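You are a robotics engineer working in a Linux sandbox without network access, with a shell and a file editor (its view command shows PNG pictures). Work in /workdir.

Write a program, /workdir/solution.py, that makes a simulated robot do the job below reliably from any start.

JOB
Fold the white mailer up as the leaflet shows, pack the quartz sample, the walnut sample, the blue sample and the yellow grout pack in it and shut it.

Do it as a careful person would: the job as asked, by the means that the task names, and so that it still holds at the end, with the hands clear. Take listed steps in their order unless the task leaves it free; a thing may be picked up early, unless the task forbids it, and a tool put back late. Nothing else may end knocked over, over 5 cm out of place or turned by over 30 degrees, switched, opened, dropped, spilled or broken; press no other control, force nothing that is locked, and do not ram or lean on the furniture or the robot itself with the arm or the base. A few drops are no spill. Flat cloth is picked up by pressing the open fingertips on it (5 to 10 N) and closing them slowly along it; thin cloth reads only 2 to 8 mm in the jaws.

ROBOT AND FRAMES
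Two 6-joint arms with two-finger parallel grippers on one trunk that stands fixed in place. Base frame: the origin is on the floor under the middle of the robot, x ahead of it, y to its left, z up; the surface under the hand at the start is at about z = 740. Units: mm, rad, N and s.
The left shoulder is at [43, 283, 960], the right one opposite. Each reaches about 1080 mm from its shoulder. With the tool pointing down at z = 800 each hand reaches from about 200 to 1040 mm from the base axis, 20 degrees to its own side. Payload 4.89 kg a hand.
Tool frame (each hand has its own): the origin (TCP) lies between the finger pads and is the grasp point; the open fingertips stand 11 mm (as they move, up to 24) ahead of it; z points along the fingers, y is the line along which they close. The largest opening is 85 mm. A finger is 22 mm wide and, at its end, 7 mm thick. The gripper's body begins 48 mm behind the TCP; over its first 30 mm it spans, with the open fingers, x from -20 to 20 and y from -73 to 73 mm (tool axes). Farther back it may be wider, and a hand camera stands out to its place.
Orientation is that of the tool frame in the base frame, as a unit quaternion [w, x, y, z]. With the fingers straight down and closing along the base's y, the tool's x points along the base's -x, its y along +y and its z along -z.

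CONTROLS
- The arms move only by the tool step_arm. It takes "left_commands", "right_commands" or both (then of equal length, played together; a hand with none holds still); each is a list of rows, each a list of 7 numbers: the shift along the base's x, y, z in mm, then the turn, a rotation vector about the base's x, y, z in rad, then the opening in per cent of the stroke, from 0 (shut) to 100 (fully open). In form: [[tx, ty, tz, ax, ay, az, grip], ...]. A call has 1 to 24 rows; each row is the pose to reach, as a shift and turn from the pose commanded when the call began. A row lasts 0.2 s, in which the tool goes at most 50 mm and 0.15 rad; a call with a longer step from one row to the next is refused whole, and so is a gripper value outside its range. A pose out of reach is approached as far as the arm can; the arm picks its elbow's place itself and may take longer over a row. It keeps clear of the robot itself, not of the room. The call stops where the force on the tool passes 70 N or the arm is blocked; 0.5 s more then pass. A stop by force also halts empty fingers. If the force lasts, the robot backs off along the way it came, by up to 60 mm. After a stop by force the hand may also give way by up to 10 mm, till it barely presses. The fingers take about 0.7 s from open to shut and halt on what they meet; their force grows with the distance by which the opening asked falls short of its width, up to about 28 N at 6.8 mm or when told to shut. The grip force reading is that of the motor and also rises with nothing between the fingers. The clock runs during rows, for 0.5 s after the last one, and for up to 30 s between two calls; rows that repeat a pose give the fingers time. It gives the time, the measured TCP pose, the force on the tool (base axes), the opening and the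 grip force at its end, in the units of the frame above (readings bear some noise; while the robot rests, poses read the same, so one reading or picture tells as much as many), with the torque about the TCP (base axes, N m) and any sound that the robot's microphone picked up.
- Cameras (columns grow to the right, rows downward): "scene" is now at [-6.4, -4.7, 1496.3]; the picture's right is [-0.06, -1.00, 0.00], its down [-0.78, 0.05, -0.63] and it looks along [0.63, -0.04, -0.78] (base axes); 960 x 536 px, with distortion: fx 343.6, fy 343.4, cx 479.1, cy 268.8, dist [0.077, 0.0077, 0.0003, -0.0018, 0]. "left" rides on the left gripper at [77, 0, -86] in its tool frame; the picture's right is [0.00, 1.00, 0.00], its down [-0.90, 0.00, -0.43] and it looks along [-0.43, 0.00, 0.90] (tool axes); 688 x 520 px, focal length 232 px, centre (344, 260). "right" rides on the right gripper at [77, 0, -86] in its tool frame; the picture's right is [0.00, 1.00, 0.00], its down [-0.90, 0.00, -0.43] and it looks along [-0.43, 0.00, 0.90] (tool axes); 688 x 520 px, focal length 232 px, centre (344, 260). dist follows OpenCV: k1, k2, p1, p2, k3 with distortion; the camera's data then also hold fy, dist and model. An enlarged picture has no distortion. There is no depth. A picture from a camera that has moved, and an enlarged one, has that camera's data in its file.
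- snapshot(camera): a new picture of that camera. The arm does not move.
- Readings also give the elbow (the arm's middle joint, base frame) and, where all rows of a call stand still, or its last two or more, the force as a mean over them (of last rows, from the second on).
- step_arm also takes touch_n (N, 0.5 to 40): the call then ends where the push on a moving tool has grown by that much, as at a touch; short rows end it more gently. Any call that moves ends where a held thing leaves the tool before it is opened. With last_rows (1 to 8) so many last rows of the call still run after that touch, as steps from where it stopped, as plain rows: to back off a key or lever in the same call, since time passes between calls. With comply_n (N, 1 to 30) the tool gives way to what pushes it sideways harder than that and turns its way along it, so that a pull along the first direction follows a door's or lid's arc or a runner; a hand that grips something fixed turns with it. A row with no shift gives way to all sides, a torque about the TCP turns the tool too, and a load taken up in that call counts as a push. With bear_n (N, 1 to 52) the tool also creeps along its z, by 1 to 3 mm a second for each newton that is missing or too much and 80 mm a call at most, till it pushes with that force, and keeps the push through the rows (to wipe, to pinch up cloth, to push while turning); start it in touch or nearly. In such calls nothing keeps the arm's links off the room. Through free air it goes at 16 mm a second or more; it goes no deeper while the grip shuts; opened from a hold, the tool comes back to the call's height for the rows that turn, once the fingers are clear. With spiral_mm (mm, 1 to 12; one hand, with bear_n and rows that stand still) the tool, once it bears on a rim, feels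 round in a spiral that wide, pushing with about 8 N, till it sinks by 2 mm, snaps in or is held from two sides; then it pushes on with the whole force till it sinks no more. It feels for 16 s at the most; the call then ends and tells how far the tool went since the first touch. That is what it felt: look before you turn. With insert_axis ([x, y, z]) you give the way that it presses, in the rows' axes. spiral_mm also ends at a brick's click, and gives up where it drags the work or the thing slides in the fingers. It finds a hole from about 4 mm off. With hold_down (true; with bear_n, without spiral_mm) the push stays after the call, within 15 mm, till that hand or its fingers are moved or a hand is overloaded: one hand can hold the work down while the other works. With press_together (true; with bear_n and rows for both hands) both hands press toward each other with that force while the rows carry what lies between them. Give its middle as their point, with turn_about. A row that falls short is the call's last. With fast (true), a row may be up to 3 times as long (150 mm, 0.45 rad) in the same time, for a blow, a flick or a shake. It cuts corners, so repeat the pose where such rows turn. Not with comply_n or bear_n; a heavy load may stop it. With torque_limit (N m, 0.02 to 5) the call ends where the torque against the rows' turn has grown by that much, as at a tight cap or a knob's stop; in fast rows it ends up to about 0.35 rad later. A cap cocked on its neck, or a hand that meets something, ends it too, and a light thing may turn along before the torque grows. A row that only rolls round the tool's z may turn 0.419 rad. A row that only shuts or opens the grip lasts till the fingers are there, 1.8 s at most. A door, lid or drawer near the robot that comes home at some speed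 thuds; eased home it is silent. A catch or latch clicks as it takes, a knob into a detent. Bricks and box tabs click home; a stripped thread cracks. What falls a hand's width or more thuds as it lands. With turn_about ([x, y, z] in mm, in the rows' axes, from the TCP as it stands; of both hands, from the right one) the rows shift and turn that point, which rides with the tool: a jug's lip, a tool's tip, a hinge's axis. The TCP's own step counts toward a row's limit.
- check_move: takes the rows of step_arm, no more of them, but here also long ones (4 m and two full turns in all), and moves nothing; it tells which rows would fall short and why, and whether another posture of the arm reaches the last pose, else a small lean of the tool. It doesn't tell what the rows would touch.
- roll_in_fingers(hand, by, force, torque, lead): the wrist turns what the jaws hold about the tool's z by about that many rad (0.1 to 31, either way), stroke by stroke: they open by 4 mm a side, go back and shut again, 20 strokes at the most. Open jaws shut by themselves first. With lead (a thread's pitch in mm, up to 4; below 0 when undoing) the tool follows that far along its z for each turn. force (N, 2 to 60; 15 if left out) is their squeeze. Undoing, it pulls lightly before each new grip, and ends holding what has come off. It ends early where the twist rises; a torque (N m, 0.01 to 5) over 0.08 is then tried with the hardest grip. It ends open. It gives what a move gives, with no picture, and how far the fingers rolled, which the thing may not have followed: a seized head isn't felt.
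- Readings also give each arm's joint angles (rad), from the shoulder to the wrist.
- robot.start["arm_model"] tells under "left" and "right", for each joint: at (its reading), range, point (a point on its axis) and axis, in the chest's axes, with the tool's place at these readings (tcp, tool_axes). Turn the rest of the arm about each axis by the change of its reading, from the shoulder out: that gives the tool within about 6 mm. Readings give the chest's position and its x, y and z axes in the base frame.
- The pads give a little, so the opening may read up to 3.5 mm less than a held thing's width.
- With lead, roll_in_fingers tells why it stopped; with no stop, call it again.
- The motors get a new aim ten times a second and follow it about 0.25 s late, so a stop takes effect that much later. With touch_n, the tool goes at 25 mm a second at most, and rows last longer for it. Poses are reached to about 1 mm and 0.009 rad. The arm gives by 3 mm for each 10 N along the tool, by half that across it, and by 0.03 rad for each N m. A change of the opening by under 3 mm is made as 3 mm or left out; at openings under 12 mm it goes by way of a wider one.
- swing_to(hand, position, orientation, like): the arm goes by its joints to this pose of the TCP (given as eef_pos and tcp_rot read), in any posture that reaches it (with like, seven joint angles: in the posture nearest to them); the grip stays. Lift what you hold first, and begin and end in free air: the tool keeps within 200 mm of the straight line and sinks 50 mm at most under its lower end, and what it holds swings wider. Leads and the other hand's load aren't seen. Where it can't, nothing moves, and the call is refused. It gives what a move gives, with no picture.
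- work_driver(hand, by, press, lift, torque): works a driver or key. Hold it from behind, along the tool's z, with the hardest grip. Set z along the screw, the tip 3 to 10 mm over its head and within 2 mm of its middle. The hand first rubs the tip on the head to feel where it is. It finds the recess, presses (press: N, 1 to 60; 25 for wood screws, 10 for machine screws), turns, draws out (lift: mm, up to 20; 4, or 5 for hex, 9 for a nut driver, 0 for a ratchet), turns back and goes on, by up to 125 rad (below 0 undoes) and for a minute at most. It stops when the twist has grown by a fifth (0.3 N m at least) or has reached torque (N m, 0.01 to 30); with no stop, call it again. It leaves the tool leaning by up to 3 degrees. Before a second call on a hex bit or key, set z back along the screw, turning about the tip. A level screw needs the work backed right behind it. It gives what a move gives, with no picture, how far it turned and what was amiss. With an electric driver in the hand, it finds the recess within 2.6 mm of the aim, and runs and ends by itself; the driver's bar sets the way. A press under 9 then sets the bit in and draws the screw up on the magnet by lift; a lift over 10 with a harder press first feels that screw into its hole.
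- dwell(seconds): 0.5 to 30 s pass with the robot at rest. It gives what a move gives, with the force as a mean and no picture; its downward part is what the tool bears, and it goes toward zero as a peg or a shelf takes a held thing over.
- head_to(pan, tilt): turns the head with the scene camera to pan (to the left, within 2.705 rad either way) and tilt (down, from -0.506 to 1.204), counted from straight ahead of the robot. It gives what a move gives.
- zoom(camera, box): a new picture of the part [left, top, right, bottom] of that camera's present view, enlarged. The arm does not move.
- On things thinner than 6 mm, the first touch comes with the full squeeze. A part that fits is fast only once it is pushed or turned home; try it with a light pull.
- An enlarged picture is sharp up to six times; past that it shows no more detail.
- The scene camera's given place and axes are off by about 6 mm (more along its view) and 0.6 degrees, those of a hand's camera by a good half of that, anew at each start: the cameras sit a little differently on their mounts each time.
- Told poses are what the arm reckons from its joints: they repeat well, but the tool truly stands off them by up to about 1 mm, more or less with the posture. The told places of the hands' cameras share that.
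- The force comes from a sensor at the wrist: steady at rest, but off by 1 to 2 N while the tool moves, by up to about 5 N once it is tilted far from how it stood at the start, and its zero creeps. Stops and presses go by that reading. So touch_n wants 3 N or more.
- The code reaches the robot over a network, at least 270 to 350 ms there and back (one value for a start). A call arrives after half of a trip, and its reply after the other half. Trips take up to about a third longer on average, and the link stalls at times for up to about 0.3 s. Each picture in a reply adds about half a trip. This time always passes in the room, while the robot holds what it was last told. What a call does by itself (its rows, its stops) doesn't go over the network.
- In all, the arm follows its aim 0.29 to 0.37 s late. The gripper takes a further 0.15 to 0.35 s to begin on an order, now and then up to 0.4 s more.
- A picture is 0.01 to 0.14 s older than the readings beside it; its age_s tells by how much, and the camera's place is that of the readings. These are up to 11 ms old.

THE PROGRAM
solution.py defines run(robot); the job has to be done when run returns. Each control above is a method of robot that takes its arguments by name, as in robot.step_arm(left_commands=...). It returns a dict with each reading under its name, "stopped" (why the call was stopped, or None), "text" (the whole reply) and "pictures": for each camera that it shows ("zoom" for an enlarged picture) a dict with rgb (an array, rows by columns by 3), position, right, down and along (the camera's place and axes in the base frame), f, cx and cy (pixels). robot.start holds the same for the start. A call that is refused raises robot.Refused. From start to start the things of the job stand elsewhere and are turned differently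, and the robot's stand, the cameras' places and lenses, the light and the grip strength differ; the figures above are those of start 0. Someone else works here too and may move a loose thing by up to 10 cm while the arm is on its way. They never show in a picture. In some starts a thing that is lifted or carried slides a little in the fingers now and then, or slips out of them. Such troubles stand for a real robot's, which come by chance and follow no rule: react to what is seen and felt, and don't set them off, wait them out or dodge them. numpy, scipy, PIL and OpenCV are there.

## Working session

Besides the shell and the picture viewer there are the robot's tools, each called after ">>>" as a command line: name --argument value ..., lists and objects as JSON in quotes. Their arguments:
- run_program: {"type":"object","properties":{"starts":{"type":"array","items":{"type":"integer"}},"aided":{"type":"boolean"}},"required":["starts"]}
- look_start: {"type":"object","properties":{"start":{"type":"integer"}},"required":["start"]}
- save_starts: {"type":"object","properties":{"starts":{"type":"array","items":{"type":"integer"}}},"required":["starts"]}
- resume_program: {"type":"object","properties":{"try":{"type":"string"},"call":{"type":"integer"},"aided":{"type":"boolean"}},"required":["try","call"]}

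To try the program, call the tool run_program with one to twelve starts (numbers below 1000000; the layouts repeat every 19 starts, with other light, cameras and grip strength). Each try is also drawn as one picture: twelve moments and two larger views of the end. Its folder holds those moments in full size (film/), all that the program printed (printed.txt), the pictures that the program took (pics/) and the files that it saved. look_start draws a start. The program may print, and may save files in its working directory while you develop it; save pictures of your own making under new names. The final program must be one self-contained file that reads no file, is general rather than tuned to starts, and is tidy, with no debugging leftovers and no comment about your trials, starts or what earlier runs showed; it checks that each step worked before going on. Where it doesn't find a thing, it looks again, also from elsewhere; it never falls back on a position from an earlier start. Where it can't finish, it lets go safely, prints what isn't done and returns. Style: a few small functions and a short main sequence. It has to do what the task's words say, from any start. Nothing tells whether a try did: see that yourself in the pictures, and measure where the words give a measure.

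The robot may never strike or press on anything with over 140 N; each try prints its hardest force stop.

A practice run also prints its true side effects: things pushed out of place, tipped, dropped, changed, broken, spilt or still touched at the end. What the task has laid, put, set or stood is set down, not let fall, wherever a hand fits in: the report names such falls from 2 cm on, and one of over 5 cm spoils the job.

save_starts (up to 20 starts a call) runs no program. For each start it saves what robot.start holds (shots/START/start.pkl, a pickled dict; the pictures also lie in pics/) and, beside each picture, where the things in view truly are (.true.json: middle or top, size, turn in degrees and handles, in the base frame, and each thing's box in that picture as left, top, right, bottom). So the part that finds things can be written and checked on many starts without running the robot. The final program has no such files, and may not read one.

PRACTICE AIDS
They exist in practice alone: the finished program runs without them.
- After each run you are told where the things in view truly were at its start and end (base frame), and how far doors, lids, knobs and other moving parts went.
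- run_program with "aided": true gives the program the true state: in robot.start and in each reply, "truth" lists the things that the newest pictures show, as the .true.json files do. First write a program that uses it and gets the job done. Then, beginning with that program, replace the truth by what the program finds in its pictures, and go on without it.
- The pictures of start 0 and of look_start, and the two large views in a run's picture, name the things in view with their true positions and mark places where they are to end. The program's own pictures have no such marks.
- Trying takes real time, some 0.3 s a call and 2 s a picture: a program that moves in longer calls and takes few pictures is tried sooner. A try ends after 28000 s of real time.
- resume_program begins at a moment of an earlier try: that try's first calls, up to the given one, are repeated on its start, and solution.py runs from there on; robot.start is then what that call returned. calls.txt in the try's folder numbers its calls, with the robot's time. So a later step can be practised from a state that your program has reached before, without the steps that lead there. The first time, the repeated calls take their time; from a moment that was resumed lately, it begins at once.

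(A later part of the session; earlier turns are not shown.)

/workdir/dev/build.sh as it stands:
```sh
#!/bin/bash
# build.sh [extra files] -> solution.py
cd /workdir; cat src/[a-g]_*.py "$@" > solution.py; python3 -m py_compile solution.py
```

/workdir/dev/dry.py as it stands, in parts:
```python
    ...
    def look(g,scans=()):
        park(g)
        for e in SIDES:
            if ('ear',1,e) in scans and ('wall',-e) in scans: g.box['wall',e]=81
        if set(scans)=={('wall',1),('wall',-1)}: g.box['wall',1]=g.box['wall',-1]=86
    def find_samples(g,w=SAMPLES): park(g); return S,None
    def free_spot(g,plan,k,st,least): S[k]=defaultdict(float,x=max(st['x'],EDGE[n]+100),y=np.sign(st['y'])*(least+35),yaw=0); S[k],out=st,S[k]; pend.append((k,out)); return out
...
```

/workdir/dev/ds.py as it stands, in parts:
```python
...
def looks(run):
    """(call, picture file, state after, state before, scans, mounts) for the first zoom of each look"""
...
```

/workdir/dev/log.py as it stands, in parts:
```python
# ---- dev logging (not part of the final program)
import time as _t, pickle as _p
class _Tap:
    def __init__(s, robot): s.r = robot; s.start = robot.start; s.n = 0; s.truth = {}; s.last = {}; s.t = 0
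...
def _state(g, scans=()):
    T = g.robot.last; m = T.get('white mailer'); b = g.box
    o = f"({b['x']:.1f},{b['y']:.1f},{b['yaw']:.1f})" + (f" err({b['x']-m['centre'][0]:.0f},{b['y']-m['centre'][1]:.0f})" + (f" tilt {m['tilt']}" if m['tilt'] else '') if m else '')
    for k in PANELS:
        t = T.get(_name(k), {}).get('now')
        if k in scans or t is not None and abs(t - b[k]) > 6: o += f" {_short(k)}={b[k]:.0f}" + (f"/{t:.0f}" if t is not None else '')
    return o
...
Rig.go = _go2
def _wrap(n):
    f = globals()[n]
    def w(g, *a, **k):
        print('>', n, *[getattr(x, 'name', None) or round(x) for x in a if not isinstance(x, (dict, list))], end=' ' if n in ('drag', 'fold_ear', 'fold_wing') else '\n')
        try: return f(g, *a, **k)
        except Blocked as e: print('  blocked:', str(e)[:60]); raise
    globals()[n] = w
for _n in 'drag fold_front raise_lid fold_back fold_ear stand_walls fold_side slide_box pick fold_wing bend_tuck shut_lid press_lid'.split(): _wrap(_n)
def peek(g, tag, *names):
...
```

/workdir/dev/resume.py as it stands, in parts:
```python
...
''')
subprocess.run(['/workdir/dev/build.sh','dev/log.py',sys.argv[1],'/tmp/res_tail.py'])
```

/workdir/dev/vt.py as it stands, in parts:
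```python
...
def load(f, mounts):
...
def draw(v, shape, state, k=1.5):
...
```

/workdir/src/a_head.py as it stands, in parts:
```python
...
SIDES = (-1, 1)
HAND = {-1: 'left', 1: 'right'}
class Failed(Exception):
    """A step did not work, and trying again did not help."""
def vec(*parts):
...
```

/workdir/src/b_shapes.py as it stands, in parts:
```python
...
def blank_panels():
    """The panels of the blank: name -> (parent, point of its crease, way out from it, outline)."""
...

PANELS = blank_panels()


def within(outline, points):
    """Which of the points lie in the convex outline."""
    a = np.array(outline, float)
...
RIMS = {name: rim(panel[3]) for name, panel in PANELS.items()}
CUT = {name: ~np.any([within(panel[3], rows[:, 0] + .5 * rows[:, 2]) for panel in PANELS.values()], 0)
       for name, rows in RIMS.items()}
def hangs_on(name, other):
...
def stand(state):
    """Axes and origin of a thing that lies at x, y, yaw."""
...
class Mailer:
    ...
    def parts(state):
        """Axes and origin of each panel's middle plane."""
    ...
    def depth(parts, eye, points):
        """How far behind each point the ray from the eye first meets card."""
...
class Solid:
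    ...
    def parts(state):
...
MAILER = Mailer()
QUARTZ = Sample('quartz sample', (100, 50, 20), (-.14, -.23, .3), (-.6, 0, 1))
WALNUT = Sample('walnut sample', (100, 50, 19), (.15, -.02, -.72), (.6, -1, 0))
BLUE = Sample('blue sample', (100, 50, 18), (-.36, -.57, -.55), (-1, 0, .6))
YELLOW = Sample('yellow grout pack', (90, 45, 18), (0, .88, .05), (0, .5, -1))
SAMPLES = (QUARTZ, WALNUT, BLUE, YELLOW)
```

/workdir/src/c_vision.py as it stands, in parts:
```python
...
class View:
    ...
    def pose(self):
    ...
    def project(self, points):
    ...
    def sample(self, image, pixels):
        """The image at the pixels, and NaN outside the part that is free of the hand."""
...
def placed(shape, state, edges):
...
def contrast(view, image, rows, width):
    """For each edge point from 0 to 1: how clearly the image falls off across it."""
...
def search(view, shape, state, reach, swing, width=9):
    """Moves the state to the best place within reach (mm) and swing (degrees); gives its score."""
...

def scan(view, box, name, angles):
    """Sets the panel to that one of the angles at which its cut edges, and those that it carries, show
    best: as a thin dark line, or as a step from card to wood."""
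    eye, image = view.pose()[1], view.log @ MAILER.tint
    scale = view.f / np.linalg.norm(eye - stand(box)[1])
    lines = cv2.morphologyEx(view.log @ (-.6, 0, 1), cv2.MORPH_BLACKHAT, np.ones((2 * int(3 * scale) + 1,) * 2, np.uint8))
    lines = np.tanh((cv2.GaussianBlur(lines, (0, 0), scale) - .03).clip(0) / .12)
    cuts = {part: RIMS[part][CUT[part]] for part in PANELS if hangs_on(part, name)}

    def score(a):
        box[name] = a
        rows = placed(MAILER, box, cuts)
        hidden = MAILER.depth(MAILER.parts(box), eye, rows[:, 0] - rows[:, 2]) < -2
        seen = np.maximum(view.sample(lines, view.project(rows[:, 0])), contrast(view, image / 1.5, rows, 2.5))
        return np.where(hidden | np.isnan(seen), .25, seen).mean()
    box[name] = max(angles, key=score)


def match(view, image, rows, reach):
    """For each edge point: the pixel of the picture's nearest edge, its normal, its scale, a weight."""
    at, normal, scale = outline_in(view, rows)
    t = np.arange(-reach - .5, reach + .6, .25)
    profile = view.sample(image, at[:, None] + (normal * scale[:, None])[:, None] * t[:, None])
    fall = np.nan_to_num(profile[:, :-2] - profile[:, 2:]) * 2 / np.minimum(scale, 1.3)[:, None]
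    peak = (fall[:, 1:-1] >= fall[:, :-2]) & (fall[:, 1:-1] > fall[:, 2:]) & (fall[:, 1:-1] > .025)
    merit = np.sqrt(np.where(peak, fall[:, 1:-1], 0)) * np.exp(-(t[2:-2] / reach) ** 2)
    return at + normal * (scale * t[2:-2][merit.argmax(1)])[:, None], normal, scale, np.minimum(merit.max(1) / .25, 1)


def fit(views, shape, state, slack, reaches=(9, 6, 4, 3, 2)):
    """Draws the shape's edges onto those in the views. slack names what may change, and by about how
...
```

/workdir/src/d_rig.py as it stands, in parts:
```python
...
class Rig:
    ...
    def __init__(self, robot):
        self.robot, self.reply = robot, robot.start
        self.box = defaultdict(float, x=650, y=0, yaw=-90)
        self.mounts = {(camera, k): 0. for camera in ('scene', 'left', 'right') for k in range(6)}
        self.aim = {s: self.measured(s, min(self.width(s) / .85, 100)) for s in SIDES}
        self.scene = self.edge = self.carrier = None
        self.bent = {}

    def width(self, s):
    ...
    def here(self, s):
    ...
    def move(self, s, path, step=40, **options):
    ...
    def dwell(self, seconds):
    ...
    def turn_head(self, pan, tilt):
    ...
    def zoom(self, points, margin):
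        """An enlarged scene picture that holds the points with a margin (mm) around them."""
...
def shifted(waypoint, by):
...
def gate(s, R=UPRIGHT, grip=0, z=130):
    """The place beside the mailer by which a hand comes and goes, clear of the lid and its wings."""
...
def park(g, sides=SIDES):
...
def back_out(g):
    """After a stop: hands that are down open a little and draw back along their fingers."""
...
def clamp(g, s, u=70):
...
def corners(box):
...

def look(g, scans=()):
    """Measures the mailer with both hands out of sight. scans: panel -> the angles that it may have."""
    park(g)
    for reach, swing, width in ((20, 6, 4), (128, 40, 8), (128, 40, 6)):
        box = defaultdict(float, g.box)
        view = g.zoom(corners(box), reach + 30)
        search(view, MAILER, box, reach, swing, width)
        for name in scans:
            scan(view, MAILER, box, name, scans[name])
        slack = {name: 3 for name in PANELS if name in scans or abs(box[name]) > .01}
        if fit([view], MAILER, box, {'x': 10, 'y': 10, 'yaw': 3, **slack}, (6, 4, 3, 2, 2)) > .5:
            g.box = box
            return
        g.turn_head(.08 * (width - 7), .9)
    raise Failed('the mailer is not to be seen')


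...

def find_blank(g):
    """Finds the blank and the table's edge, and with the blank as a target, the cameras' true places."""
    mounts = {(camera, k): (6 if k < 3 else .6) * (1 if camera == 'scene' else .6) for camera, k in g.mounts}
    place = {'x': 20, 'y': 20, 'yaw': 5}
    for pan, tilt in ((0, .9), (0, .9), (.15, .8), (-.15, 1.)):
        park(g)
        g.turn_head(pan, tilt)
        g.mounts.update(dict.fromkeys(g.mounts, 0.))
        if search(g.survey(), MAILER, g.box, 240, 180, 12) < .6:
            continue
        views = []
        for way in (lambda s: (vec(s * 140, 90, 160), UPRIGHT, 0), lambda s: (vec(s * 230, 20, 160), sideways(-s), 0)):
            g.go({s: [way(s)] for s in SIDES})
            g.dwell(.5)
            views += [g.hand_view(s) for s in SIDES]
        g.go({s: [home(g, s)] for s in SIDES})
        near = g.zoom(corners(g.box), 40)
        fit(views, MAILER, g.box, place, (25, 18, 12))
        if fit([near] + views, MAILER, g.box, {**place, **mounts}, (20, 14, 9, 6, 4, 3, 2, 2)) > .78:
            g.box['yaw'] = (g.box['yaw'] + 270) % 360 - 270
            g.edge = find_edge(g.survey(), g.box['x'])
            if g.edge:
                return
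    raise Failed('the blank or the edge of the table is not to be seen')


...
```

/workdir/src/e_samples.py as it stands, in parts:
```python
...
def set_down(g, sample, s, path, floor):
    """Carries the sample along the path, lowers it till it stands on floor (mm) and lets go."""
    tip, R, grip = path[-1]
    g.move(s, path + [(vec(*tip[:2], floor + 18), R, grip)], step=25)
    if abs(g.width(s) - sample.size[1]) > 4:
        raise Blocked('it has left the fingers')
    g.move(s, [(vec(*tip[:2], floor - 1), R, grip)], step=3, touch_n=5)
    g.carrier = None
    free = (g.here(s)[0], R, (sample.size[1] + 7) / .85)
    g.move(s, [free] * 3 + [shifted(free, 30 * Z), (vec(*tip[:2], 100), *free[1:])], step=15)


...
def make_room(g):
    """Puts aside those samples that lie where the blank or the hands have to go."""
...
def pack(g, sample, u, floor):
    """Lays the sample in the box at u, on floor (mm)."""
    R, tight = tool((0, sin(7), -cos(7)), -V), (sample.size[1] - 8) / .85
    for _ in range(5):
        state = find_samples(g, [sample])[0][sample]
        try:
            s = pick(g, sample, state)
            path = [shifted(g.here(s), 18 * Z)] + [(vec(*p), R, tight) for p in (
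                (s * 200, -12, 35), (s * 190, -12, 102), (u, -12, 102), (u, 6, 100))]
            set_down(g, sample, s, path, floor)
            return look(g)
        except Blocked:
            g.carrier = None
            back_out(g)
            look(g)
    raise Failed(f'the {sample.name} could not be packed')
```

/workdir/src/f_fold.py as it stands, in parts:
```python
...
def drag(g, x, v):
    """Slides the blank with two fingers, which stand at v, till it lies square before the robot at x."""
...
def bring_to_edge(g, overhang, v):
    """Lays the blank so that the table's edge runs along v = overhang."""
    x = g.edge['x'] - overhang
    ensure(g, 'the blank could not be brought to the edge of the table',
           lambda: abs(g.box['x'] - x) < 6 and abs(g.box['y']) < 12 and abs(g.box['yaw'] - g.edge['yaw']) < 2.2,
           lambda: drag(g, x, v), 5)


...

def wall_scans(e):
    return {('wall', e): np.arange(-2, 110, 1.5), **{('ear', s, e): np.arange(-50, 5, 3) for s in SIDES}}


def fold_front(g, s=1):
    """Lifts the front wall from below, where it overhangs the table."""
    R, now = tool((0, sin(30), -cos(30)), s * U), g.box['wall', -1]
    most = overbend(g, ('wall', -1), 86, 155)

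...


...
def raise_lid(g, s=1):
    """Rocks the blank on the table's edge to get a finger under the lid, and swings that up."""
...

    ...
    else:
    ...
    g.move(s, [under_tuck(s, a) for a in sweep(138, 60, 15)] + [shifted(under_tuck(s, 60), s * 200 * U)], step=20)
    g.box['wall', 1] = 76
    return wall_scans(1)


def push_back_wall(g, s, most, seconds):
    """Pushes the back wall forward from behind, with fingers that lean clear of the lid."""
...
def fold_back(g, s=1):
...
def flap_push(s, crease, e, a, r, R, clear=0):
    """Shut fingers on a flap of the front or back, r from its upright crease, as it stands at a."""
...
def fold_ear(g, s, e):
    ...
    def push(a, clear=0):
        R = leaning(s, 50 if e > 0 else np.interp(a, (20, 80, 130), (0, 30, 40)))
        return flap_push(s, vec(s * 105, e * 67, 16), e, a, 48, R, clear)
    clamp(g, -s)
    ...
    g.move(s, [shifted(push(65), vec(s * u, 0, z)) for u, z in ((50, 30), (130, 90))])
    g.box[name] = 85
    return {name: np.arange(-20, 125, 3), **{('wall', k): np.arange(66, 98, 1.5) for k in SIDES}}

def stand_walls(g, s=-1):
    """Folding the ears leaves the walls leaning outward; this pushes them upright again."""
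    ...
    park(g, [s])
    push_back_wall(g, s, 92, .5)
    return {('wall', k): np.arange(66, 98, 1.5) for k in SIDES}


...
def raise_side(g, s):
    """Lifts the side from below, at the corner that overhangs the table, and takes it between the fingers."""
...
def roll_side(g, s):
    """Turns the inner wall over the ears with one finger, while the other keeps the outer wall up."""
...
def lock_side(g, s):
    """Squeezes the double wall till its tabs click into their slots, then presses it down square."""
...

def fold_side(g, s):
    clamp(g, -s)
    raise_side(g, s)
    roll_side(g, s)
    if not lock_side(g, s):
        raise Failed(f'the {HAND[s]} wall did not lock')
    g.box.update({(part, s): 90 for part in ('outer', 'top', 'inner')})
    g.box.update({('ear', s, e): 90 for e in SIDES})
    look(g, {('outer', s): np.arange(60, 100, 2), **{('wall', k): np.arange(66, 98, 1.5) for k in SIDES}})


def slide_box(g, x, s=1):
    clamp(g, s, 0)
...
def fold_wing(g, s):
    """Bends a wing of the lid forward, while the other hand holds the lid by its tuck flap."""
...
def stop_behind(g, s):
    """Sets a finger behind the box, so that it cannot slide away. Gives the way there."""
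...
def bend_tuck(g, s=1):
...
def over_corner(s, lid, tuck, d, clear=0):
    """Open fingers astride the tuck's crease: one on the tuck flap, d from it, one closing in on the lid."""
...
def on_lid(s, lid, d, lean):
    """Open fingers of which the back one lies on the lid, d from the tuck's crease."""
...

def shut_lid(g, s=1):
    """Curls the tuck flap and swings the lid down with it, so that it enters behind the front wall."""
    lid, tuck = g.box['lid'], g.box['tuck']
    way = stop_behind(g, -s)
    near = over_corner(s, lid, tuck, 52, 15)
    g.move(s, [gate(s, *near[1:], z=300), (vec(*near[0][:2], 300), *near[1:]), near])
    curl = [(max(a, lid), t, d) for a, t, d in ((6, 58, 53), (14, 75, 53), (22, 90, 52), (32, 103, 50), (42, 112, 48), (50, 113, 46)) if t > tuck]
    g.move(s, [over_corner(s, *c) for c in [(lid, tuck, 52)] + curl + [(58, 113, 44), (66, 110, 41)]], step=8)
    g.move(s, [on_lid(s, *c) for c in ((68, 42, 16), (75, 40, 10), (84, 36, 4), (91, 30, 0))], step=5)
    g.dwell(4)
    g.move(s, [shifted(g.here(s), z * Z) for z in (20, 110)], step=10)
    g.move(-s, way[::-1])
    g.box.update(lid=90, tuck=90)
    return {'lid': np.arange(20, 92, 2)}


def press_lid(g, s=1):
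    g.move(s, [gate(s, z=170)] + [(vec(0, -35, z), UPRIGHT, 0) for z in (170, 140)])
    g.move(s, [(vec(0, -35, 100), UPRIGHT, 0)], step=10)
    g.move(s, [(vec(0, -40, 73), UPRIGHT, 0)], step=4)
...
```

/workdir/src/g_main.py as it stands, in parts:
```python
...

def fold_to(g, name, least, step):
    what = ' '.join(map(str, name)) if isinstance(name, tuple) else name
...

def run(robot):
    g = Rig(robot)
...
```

```bash
cd /workdir; python3 - <<'E'
import re
def sub(p,a,b,new):
    s=open(p).read(); i=s.index(a); j=s.index(b,i) if b else len(s); open(p,'w').write(s[:i]+new+s[j:])
def rep(p,a,new):
    s=open(p).read(); assert a in s,a; open(p,'w').write(s.replace(a,new))
sub('src/c_vision.py',"def scan(","def match(",'''def scan(view, box, name):
    """Sets the panel to the angle at which its cut edges, and those that it carries, show best: as a
    thin brown line, or as a step from card to wood. In doubt it keeps near the angle that it has."""
    eye, image, expected = view.pose()[1], view.log @ MAILER.tint, box[name]
    scale = view.f / np.linalg.norm(eye - stand(box)[1])
    lines = cv2.morphologyEx(image, cv2.MORPH_BLACKHAT, np.ones((2 * int(3 * scale) + 1,) * 2, np.uint8))
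    lines = np.tanh(22 * (cv2.GaussianBlur(lines, (0, 0), scale) - .01))
    cuts = {part: RIMS[part][CUT[part]] for part in PANELS if hangs_on(part, name)}

    def score(a):
        box[name] = a
        rows = placed(MAILER, box, cuts)
        hidden = MAILER.depth(MAILER.parts(box), eye, rows[:, 0] - rows[:, 2]) < -2
        seen = np.maximum(view.sample(lines, view.project(rows[:, 0])), contrast(view, image / 1.5, rows, 2.5))
        return np.where(hidden | np.isnan(seen), .25, seen).mean() + .15 * np.exp(-((a - expected) / 30) ** 2)
    box[name] = max(np.arange(*SPANS[name if name in SPANS else name[0]]), key=score)


def lid_is_down(view, box):
    """Whether the lid's bright top reaches right up to the front wall, and no farther."""
    (M, o), (v, u) = stand(box), np.mgrid[-80:51:2, -80:81:4]
    light = np.percentile(view.sample(view.log[..., 1], view.project(np.dstack([u, v, 0 * u + 76]) @ M.T + o)), 80, axis=1)
    dark = v[light < np.median(light) - .18, 0]
    return len(dark) > 0 and -70 <= dark.max() <= -60


''')
rep('src/b_shapes.py',"PANELS = blank_panels()\n","PANELS = blank_panels()\nSPANS = {'wall': (-2, 110, 1.5), 'ear': (-40, 125, 2), 'outer': (-2, 100, 2), 'wing': (0, 125, 2),\n         'tuck': (0, 90, 2), 'lid': (-4, 62, 2)}\nWALLS = ('wall', -1), ('wall', 1)\n")
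sub('src/d_rig.py',"def look(","def find_blank(",'''def measure(g, box, names):
    """A close look at the mailer where it is thought to be: how well it fits, its state and the view."""
    box, place = defaultdict(float, box), {'x': 10, 'y': 10, 'yaw': 3}
    view = g.zoom(corners(box), 50)
    search(view, MAILER, box, 20, 6, 4)
    fit([view], MAILER, box, place, (6, 4, 3))
    for name in names:
        scan(view, box, name)
    angles = {name: 3 for name in (*names, *WALLS) if box[name]}
    return fit([view], MAILER, box, {**place, **angles}, (4, 3, 2, 2)), box, view


def look(g, names=()):
    """Measures the mailer's place and the named panels, with both hands out of sight."""
    park(g)
    best = measure(g, g.box, names)
    for pan, enough in ((0, .62), (.12, .5), (-.12, .5)):
        if best[0] > enough:
            break
        g.turn_head(pan, .9)
        box = defaultdict(float, g.box)
        search(g.zoom(corners(box), 160), MAILER, box, 128, 40, 8)
        best = max(best, measure(g, box, names), key=lambda b: b[0])
    if best[0] < .45:
        raise Failed('the mailer is not to be seen')
    _, g.box, g.seen = best


def ensure(g, what, done, step, names=(), tries=3):
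    """Takes the step, and measures the named panels after it, until done() holds."""
    for _ in range(tries):
        if done():
            return
        try:
            step()
        except Blocked:
            back_out(g)
        look(g, names)
    if not done():
        raise Failed(what)


''')
rep('src/d_rig.py',"self.scene = self.edge = self.carrier = None","self.scene = self.seen = self.edge = self.carrier = None")
f='src/f_fold.py'
rep(f,"lambda: drag(g, x, v), 5)","lambda: drag(g, x, v), tries=5)")
sub(f,"def wall_scans(","def fold_front(","")
s=open(f).read(); s=re.sub(r"    return (wall_scans\(.*\)|\{.*np\.arange.*\})\n","",s); open(f,'w').write(s)
rep(f,"return flap_push(s, vec(s * 105, e * 67, 16), e, a, 48, R, clear)","z = 16 if e > 0 else np.interp(a, (60, 110), (42, 18))\n        return flap_push(s, vec(s * 105, e * 67, z), e, a, 48, R, clear)")
rep(f,"    g.box['wall', 1] = 76\n","    g.box['wall', 1] = 72\n")
sub(f,"def fold_side(","def slide_box(",'''def fold_side(g, s):
    clamp(g, -s)
    raise_side(g, s)
    roll_side(g, s)
    if not lock_side(g, s):
        raise Failed(f'the {HAND[s]} wall did not lock')
    g.box.update({(part, s): 90 for part in ('outer', 'top', 'inner')})
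    g.box.update({('ear', s, e): 90 for e in SIDES})
    look(g, WALLS)


''')
sub(f,"def shut_lid(",None,'''def shut_lid(g, s=1):
    """Curls the tuck flap and swings the lid down with it, so that it enters behind the front wall."""
    if g.box['lid'] > 80:
        g.box.update(lid=40, tuck=62)
        look(g, ['lid'])
    lid, tuck = g.box['lid'], g.box['tuck']
    way = stop_behind(g, -s)
    near = over_corner(s, lid, tuck, 52, 15)
    g.move(s, [gate(s, *near[1:], z=300), (vec(*near[0][:2], 300), *near[1:]), near])
    curl = (6, 58, 53), (14, 75, 53), (22, 90, 52), (32, 103, 50), (42, 111, 48), (51, 112, 46), (60, 112, 44), (70, 108, 38)
    g.move(s, [over_corner(s, max(a, lid), t, d) for a, t, d in ((lid, tuck, 52), *curl) if t >= tuck], step=8)
    g.move(s, [on_lid(s, *c) for c in ((73, 40, 16), (80, 38, 8), (86, 34, 3), (93, 30, 0))], step=5)
    g.dwell(4)
    g.move(s, [shifted(g.here(s), z * Z) for z in (20, 110)], step=10)
    g.move(-s, way[::-1])
    g.box.update(lid=90, tuck=90)


''')
sub('src/g_main.py',"def fold_to(","def run(",'''def fold_to(g, what, names, least, step):
    """Folds until the first of the named panels rests at the least angle or more."""
    ensure(g, f'the {what} does not stay folded', lambda: g.box[names[0]] > least, step, names)


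def form_box(g):
    front, back = ([('wall', e), ('ear', -1, e), ('ear', 1, e)] for e in SIDES)
    make_room(g)
    bring_to_edge(g, -108, 0)
    fold_to(g, 'front wall', front, 82, lambda: fold_front(g))
    bring_to_edge(g, -10, 22)
    make_room(g)
    fold_to(g, 'back wall', back, 60, lambda: raise_lid(g))
    fold_to(g, 'back wall', back, 82, lambda: fold_back(g))
    for s in (1, -1):
        for e in (1, -1):
            fold_ears(g, s, e)
    ensure(g, 'the walls do not stay upright', lambda: min(map(g.box.get, WALLS)) > 83, lambda: stand_walls(g), WALLS)
    for s in SIDES:
        fold_side(g, s)
    x = max(560, g.edge['x'] + 80)
    ensure(g, 'the box could not be slid onto the table', lambda: abs(g.box['x'] - x) < 15, lambda: slide_box(g, x))


def fill_box(g):
    for u, lower, upper in ((-32, QUARTZ, WALNUT), (32, BLUE, YELLOW)):
        pack(g, lower, u, 3)
        pack(g, upper, u, 3 + lower.size[2])


def shut_box(g):
    for s in SIDES:
        fold_to(g, f'{HAND[s]} wing', [('wing', s)], 86, lambda: fold_wing(g, s))
    fold_to(g, 'tuck flap', ['tuck'], 30, lambda: bend_tuck(g))
    ensure(g, 'the lid does not stay shut', lambda: g.box['lid'] > 80 and lid_is_down(g.seen, g.box), lambda: shut_lid(g))


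'''.replace("fold_ears(g, s, e)","fold_to(g, f'{HAND[s]} ear', [('ear', s, e), *WALLS], 76, lambda: fold_ear(g, s, e))"))
rep('src/d_rig.py',"    for name in names:\n        scan(view, box, name)","    for name in PANELS:\n        if name in names:\n            scan(view, box, name)")
rep(f,"    g.box[name] = 85\n","    g.box.update({name: 85, ('wall', e): min(g.box['wall', e], 81)})\n")
rep(f,"    push_back_wall(g, s, 92, .5)\n","    push_back_wall(g, s, 92, .5)\n    g.box.update(dict.fromkeys(WALLS, 86))\n")
E
cat > dev/t9.py <<'E'
import re; exec(open('/workdir/dev/ds.py').read()); exec(open('/workdir/src/d_rig.py').read())
from multiprocessing import Pool
sh=lambda k: k if isinstance(k, str) else {'wall': 'FB'[k[1] > 0]}.get(k[0]) or 'LR'[k[1] > 0] + (k[0][0] if len(k) == 2 else 'fb'[k[2] > 0])
def errs(run):
    f=f'/workdir/runs/{run}/log.txt'; f=f if os.path.exists(f) else f'/workdir/runs/{run}/printed.txt'
    return {int(m[1]):vec(float(m[2])-float(m[4]),float(m[3])-float(m[5])) for m in re.finditer(r'\[(\d+)\] \d+s \((.*?),(.*?),.*?\) err\((.*?),(.*?)\)',open(f).read())}
def one(a):
    run,(n,f,after,before,scans,m)=a; v=load(f,m); box=defaultdict(float,before)
    if run<'039':
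        for k in list(box):
            if k[0]=='wing' and box[k]>50: box[k]=92
            if k[0] in('outer','top','inner') and box[k]>50 or k[0]=='ear' and box['outer',k[1]]>50: box[k]=90
            if k[:1]==('ear',) and k[2]>0 and box[k]>95: box[k]=84
        scans=[k for k in scans if k[0]!='outer' and k!='lid']
    class G: zoom=lambda *a:v
    q,box,_=measure(G,box,scans); e=vec(box['x'],box['y'])-errs(run).get(n,np.nan)
    cv2.imwrite(f'/tmp/o_{run}_{n}.png',draw(v,MAILER,box,1.3)[...,::-1])
    return run,f"{n} q{q:.2f} e({e[0]:.0f},{e[1]:.0f}) "+' '.join(f"{sh(k)}{box[k]:.0f}" for k in scans)+(f" down={lid_is_down(v,box)}" if box['lid']>60 else '')
if __name__=='__main__':
    runs=sys.argv[1:]; D=[(r,l) for r in runs for l in looks(r) if l[4]]
    with Pool(2) as p: R=p.map(one,D)
    for r in runs: print(r,' | '.join(x for k,x in R if k==r))
E
python3 dev/t9.py 037_start18 037_start2 037_start4 038_start2
```

```text
037_start18 63 q0.79 e(-0,-0) F85 Lf-11 Rf-13 | 90 q0.73 e(0,0) B71 Lb-2 Rb-1 | 100 q0.72 e(1,0) B85 Lb-9 Rb-9 | 111 q0.72 e(0,-0) Rb85 F84 B81 | 121 q0.69 e(0,0) Rf96 F78 B81 | 132 q0.70 e(0,0) Lb84 F78 B81 | 143 q0.70 e(2,0) Lf90 F80 B81 | 156 q0.68 e(1,0) F85 B86 | 178 q0.72 e(2,1) F86 B89 | 198 q0.71 e(2,0) F88 B89 | 260 q0.73 e(2,0) Lw91 | 270 q0.68 e(2,0) Rw93 | 278 q0.64 e(1,0) tuck41 | 287 q0.57 e(0,1)  down=False | 300 q0.17 e(-46,-108)  down=False | 310 q0.05 e(-34,-119)  down=False
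037_start2 52 q0.79 e(0,0) F84 Lf-11 Rf-11 | 79 q0.86 e(1,0) B71 Lb0 Rb0 | 89 q0.80 e(1,1) B84 Lb-7 Rb-8 | 100 q0.85 e(1,-0) Rb85 F83 B80 | 110 q0.80 e(1,0) Rf99 F77 B80 | 121 q0.81 e(0,-0) Lb85 F77 B80 | 131 q0.75 e(0,0) Lf88 F77 B79 | 144 q0.75 e(0,0) F84 B85 | 164 q0.76 e(-0,0) F87 B88 | 184 q0.71 e(1,-0) F89 B90 | 247 q0.74 e(2,-0) Lw92 | 257 q0.71 e(2,-1) Rw93 | 265 q0.70 e(3,-0) tuck41
037_start4 63 q0.79 e(0,-1) F84 Lf-12 Rf-13 | 90 q0.74 e(1,-0) B71 Lb-2 Rb-1 | 101 q0.71 e(2,0) B85 Lb-8 Rb-9 | 112 q0.73 e(1,-1) Rb84 F83 B81 | 122 q0.71 e(0,0) Rf95 F79 B81 | 133 q0.71 e(0,-0) Lb84 F79 B82 | 143 q0.71 e(2,-0) Lf93 F79 B81 | 156 q0.70 e(1,-1) F85 B86 | 177 q0.68 e(2,-1) F86 B89 | 200 q0.73 e(4,-1) F86 B91 | 263 q0.69 e(2,-2) Lw92 | 273 q0.68 e(2,-2) Rw92 | 287 q0.63 e(2,-2) tuck41
038_start2 303 q0.72 e(1,-0)  down=True
```

```bash
cd /workdir; python3 - <<'E'
def sub(p,a,b,new):
    s=open(p).read(); i=s.index(a); j=s.index(b,i) if b else len(s); open(p,'w').write(s[:i]+new+s[j:])
def rep(p,a,new):
    s=open(p).read(); assert a in s,a; open(p,'w').write(s.replace(a,new))
f='src/e_samples.py'
rep(f,"(s * 200, -12, 35), (s * 190, -12, 102), (u, -12, 102), (u, 6, 100))]","(s * 200, -8, 35), (s * 190, -8, 102), (u, 2, 100), (u, 6, 90))]")
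rep(f,"g.move(s, path + [(vec(*tip[:2], floor + 18), R, grip)], step=25)","g.move(s, path + [(vec(*tip[:2], floor + 24), R, grip)], step=25)")
p='dev/log.py'
rep(p,"import time as _t, pickle as _p\n","""import time as _t, pickle as _p, builtins as _b
QUIET = False
def print(*a, **k):
    with open('log.txt', 'a') as f: _b.print(*a, **k, file=f)
    if not QUIET or any(w in str(a[0]) for w in ('Not done', 'blocked', 'real', 'SHORT', 'FORCE')): _b.print(*a, **k)
""")
rep(p,"def _wrap(n):","""_sd = set_down
def set_down(g, sample, s, path, floor):
    w = g.width(s); _m = g.move
    def m(s, path, step=40, **k):
        r = _m(s, path, step, **k)
        if 'touch_n' in k: print(f'  [{g.robot.n}] down w {w:.1f}>{g.width(s):.1f} touch {r} z {g.here(s)[0][2] - floor:.1f}')
        return r
    g.move = m
    try: _sd(g, sample, s, path, floor)
    except Blocked as e: print(f'  [{g.robot.n}] blocked:', str(e)[:70], np.round(g.here(s)[0]), g.width(s)); raise
    finally: del g.move
def _wrap(n):""")
rep(p," shut_lid press_lid'"," shut_lid make_room'")
rep(p,"    for k in PANELS:\n        t = T.get","    for k in SAMPLES:\n        if k.name in T and m and abs(T[k.name]['centre'][1] - m['centre'][1]) < 110 and not scans: o += f\" {k.name[0]}{np.round(stand(b)[0].T @ (vec(*T[k.name]['centre']) - stand(b)[1])).astype(int).tolist()}\"\n    for k in PANELS:\n        t = T.get")
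rep('dev/dry.py',"        if set(scans)=={('wall',1),('wall',-1)}: g.box['wall',1]=g.box['wall',-1]=86\n","    lid_is_down=lambda *a:True\n")
E
printf '\nQUIET = True\n' > dev/quiet.py; python3 dev/dry.py 2 18 | head; dev/build.sh dev/log.py dev/quiet.py
```

```text
start 2 edge 540 time 766 calls 214
start 18 edge 390 time 765 calls 214
```

>>> run_program --starts '[0,1,3,5,6,7,8,9,10,11,12,14]' --aided true

```text
start 0: the program ran to its end; ended at 578 s after 180 calls; force stops 0; side effects: none; picture: runs/039_start0/film.png
truly, at the start (base frame, mm): white mailer middle [652.0, -54.0, 741.0], turned -114.0 degrees; quartz sample middle [561.0, 282.0, 750.0], turned -27.0 degrees; white mailer inside top [656.0, -56.0, 743.0], turned -114.0 degrees; walnut sample middle [681.0, 273.0, 749.0], turned -111.0 degrees; blue sample middle [566.0, -518.0, 749.0], turned 132.0 degrees; yellow grout pack middle [683.0, -412.0, 749.0], turned 119.0 degrees; white mailer left front ear middle [615.0, 111.0, 741.0], turned to -0.0 degrees (shut 90.0, open 0.0); white mailer left inner wall middle [744.0, 150.0, 741.0], turned to 0.0 degrees (shut 90.0, open 0.0); white mailer left wall top middle [728.0, 114.0, 741.0], turned to 0.0 degrees (shut 90.0, open 0.0); white mailer right inner wall middle [560.0, -259.0, 741.0], turned to 0.0 degrees (shut 90.0, open 0.0); white mailer left outer wall middle [712.0, 78.0, 741.0], turned to -0.0 degrees (shut 90.0, open 0.0); white mailer right wall top middle [576.0, -223.0, 741.0], turned to 0.0 degrees (shut 90.0, open 0.0); white mailer right back ear middle [689.0, -219.0, 741.0], turned to 0.0 degrees (shut 90.0, open 0.0); white mailer right outer wall middle [592.0, -186.0, 741.0], turned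 to -0.0 degrees (shut 90.0, open 0.0); white mailer right lid wing middle [788.0, -252.0, 741.0], turned to 0.0 degrees (shut 90.0, open 0.0); white mailer front wall middle [558.0, -12.0, 741.0], turned to 0.0 degrees (shut 90.0, open 0.0)
truly, at the end (base frame, mm): white mailer middle [459.0, 1.0, 741.0], turned -87.0 degrees; quartz sample middle [556.0, 378.0, 750.0], turned 0.0 degrees; white mailer inside top [463.0, 1.0, 743.0], turned -87.0 degrees; walnut sample middle [682.0, 378.0, 749.0], turned 180.0 degrees; blue sample middle [566.0, -518.0, 749.0], turned 132.0 degrees; yellow grout pack middle [683.0, -412.0, 749.0], turned 119.0 degrees; white mailer left lid wing middle [524.0, 129.0, 880.0], turned to 0.0 degrees (shut 90.0, open 0.0); white mailer right lid wing middle [537.0, -119.0, 880.0], turned to 0.0 degrees (shut 90.0, open 0.0); white mailer right inner wall middle [471.0, -223.0, 742.0], turned to -0.0 degrees (shut 90.0, open 0.0); white mailer right wall top middle [469.0, -183.0, 742.0], turned to 0.1 degrees (shut 90.0, open 0.0)
truly, parts that move: white mailer left front ear turns from 90 (shut) to 0 (open) degrees: -0 at the start, -27.9 to 145.9 on the way, 89.6 at the end; white mailer left inner wall turns from 90 (shut) to 0 (open) degrees: 0 at the start, 0 to 110 on the way, 89.2 at the end; white mailer left wall top turns from 90 (shut) to 0 (open) degrees: 0 at the start, -0.3 to 99 on the way, 90.2 at the end; white mailer right inner wall turns from 90 (shut) to 0 (open) degrees: 0 at the start, 0 to 0 on the way, -0 at the end; white mailer left outer wall turns from 90 (shut) to 0 (open) degrees: -0 at the start, -0.1 to 90.4 on the way, 89.6 at the end; white mailer right wall top turns from 90 (shut) to 0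 (open) degrees: 0 at the start, 0 to 0.1 on the way, 0.1 at the end; white mailer right back ear turns from 90 (shut) to 0 (open) degrees: 0 at the start, -23 to 145.4 on the way, 84.6 at the end; white mailer right outer wall turns from 90 (shut) to 0 (open) degrees: -0 at the start, -0 to -0 on the way, 0 at the end
Not done: the left wall did not lock.
real 1732

start 1: the program ran to its end; ended at 629 s after 201 calls; force stops 1, the hardest at 70 N; side effects: none; picture: runs/039_start1/film.png
truly, at the start (base frame, mm): white mailer middle [585.0, 32.0, 741.0], turned -68.0 degrees; quartz sample middle [467.0, 381.0, 750.0], turned -56.0 degrees; white mailer inside top [588.0, 33.0, 743.0], turned -68.0 degrees; walnut sample middle [616.0, 349.0, 749.0], turned -70.0 degrees; blue sample middle [487.0, -373.0, 749.0], turned -132.0 degrees; yellow grout pack middle [639.0, -352.0, 749.0], turned -118.0 degrees; white mailer left back ear middle [628.0, 195.0, 741.0], turned to 0.0 degrees (shut 90.0, open 0.0); white mailer left wall top middle [515.0, 203.0, 741.0], turned to 0.0 degrees (shut 90.0, open 0.0); white mailer left outer wall middle [530.0, 166.0, 741.0], turned to -0.0 degrees (shut 90.0, open 0.0); white mailer left inner wall middle [501.0, 240.0, 741.0], turned to 0.0 degrees (shut 90.0, open 0.0); white mailer left lid wing middle [728.0, 224.0, 741.0], turned to 0.0 degrees (shut 90.0, open 0.0); white mailer left front ear middle [440.0, 119.0, 741.0], turned to -0.0 degrees (shut 90.0, open 0.0); white mailer back wall middle [680.0, 71.0, 741.0], turned to -0.0 degrees (shut 90.0, open 0.0); white mailer right front ear middle [541.0, -131.0, 741.0], turned to -0.0 degrees (shut 90.0, open 0.0); white mailer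 right inner wall middle [669.0, -176.0, 741.0], turned to 0.0 degrees (shut 90.0, open 0.0); white mailer right wall top middle [654.0, -139.0, 741.0], turned to 0.0 degrees (shut 90.0, open 0.0)
truly, at the end (base frame, mm): white mailer middle [414.0, 2.0, 741.0], turned -84.0 degrees; quartz sample middle [495.0, 378.0, 750.0], turned 0.0 degrees; white mailer inside top [418.0, 2.0, 743.0], turned -84.0 degrees; walnut sample middle [621.0, 378.0, 749.0], turned 0.0 degrees; blue sample middle [490.0, -378.0, 749.0], turned -180.0 degrees; yellow grout pack middle [634.0, -378.0, 749.0], turned -180.0 degrees; white mailer left lid wing middle [474.0, 132.0, 880.0], turned to 0.0 degrees (shut 90.0, open 0.0); white mailer right lid wing middle [498.0, -116.0, 880.0], turned to 0.0 degrees (shut 90.0, open 0.0); white mailer right inner wall middle [436.0, -222.0, 742.0], turned to -0.0 degrees (shut 90.0, open 0.0); white mailer right wall top middle [432.0, -182.0, 742.0], turned to 0.2 degrees (shut 90.0, open 0.0)
truly, parts that move: white mailer left back ear turns from 90 (shut) to 0 (open) degrees: 0 at the start, -24.3 to 147.6 on the way, 89.6 at the end; white mailer left wall top turns from 90 (shut) to 0 (open) degrees: 0 at the start, -0.3 to 98.2 on the way, 88.1 at the end; white mailer left outer wall turns from 90 (shut) to 0 (open) degrees: -0 at the start, -0.1 to 90.3 on the way, 89.6 at the end; white mailer left inner wall turns from 90 (shut) to 0 (open) degrees: 0 at the start, 0 to 108.7 on the way, 91.4 at the end; white mailer left lid wing turns from 90 (shut) to 0 (open) degrees: 0 at the start, 0 to 0 on the way, 0 at the end; white mailer left front ear turns from 90 (shut) to 0 (open) degrees: -0 at the start, -27.9 to 141.6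 on the way, 89.6 at the end; white mailer back wall turns from 90 (shut) to 0 (open) degrees: -0 at the start, -1.3 to 146.7 on the way, 87.9 at the end; white mailer right front ear turns from 90 (shut) to 0 (open) degrees: -0 at the start, -27.9 to 160.8 on the way, 94.1 at the end
  blocked: stopped in row 14 (right hand): the force on the tool passed
Not done: stopped in row 14 (right hand): the force on the tool passed its limit at 70 N (the readings are from after the stop); the commanded pose is now the measured one.
real 1678

start 3: the program ran to its end; ended at 576 s after 188 calls; force stops 0; side effects: none; picture: runs/039_start3/film.png
truly, at the start (base frame, mm): white mailer middle [664.0, 4.0, 741.0], turned -74.0 degrees; quartz sample middle [523.0, 400.0, 750.0], turned -174.0 degrees; white mailer inside top [668.0, 5.0, 743.0], turned -74.0 degrees; walnut sample middle [666.0, 375.0, 749.0], turned 152.0 degrees; blue sample middle [552.0, -368.0, 749.0], turned 89.0 degrees; yellow grout pack middle [662.0, -278.0, 749.0], turned -52.0 degrees; white mailer left inner wall middle [601.0, 219.0, 741.0], turned to 0.0 degrees (shut 90.0, open 0.0); white mailer right inner wall middle [727.0, -211.0, 741.0], turned to 0.0 degrees (shut 90.0, open 0.0); white mailer left wall top middle [612.0, 181.0, 741.0], turned to 0.0 degrees (shut 90.0, open 0.0); white mailer right wall top middle [716.0, -174.0, 741.0], turned to 0.0 degrees (shut 90.0, open 0.0); white mailer left outer wall middle [624.0, 143.0, 741.0], turned to -0.0 degrees (shut 90.0, open 0.0); white mailer right outer wall middle [705.0, -135.0, 741.0], turned to -0.0 degrees (shut 90.0, open 0.0); white mailer left back ear middle [724.0, 162.0, 741.0],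 turned to 0.0 degrees (shut 90.0, open 0.0); white mailer right front ear middle [604.0, -154.0, 741.0], turned to -0.0 degrees (shut 90.0, open 0.0); white mailer left front ear middle [529.0, 105.0, 741.0], turned to -0.0 degrees (shut 90.0, open 0.0); white mailer right back ear middle [799.0, -98.0, 741.0], turned to 0.0 degrees (shut 90.0, open 0.0)
truly, at the end (base frame, mm): white mailer middle [453.0, -1.0, 741.0], turned -90.0 degrees; quartz sample middle [523.0, 400.0, 750.0], turned -174.0 degrees; white mailer inside top [457.0, -1.0, 743.0], turned -90.0 degrees; walnut sample middle [667.0, 377.0, 749.0], turned -180.0 degrees; blue sample middle [551.0, -378.0, 749.0], turned 0.0 degrees; yellow grout pack middle [675.0, -377.0, 749.0], turned 0.0 degrees; white mailer right lid wing middle [525.0, -126.0, 880.0], turned to 0.0 degrees (shut 90.0, open 0.0); white mailer left lid wing middle [525.0, 124.0, 880.0], turned to 0.0 degrees (shut 90.0, open 0.0); white mailer right inner wall middle [454.0, -225.0, 742.0], turned to -0.0 degrees (shut 90.0, open 0.0); white mailer right wall top middle [454.0, -186.0, 742.0], turned to 0.1 degrees (shut 90.0, open 0.0)
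truly, parts that move: white mailer left inner wall turns from 90 (shut) to 0 (open) degrees: 0 at the start, 0 to 109.4 on the way, 93.6 at the end; white mailer right inner wall turns from 90 (shut) to 0 (open) degrees: 0 at the start, 0 to 0 on the way, -0 at the end; white mailer left wall top turns from 90 (shut) to 0 (open) degrees: 0 at the start, -0.3 to 91.2 on the way, 85.8 at the end; white mailer right wall top turns from 90 (shut) to 0 (open) degrees: 0 at the start, 0 to 0.1 on the way, 0.1 at the end; white mailer left outer wall turns from 90 (shut) to 0 (open) degrees: -0 at the start, -0 to 90.3 on the way, 89.6 at the end; white mailer right outer wall turns from 90 (shut) to 0 (open) degrees: -0 at the start, -0 to 0.1 on the way, 0 at the end; white mailer left back ear turns from 90 (shut) to 0 (open) degrees: 0 at the start, -25.9 to 143.7 on the way, 90 at the end; white mailer right front ear turns from 90 (shut) to 0 (open) degrees: -0 at the start, -24.7 to 146.9 on the way, 85.6 at the end
Not done: the left wall did not lock.
real 1587

start 5: the program ran to its end; ended at 621 s after 193 calls; force stops 0; side effects: none; picture: runs/039_start5/film.png
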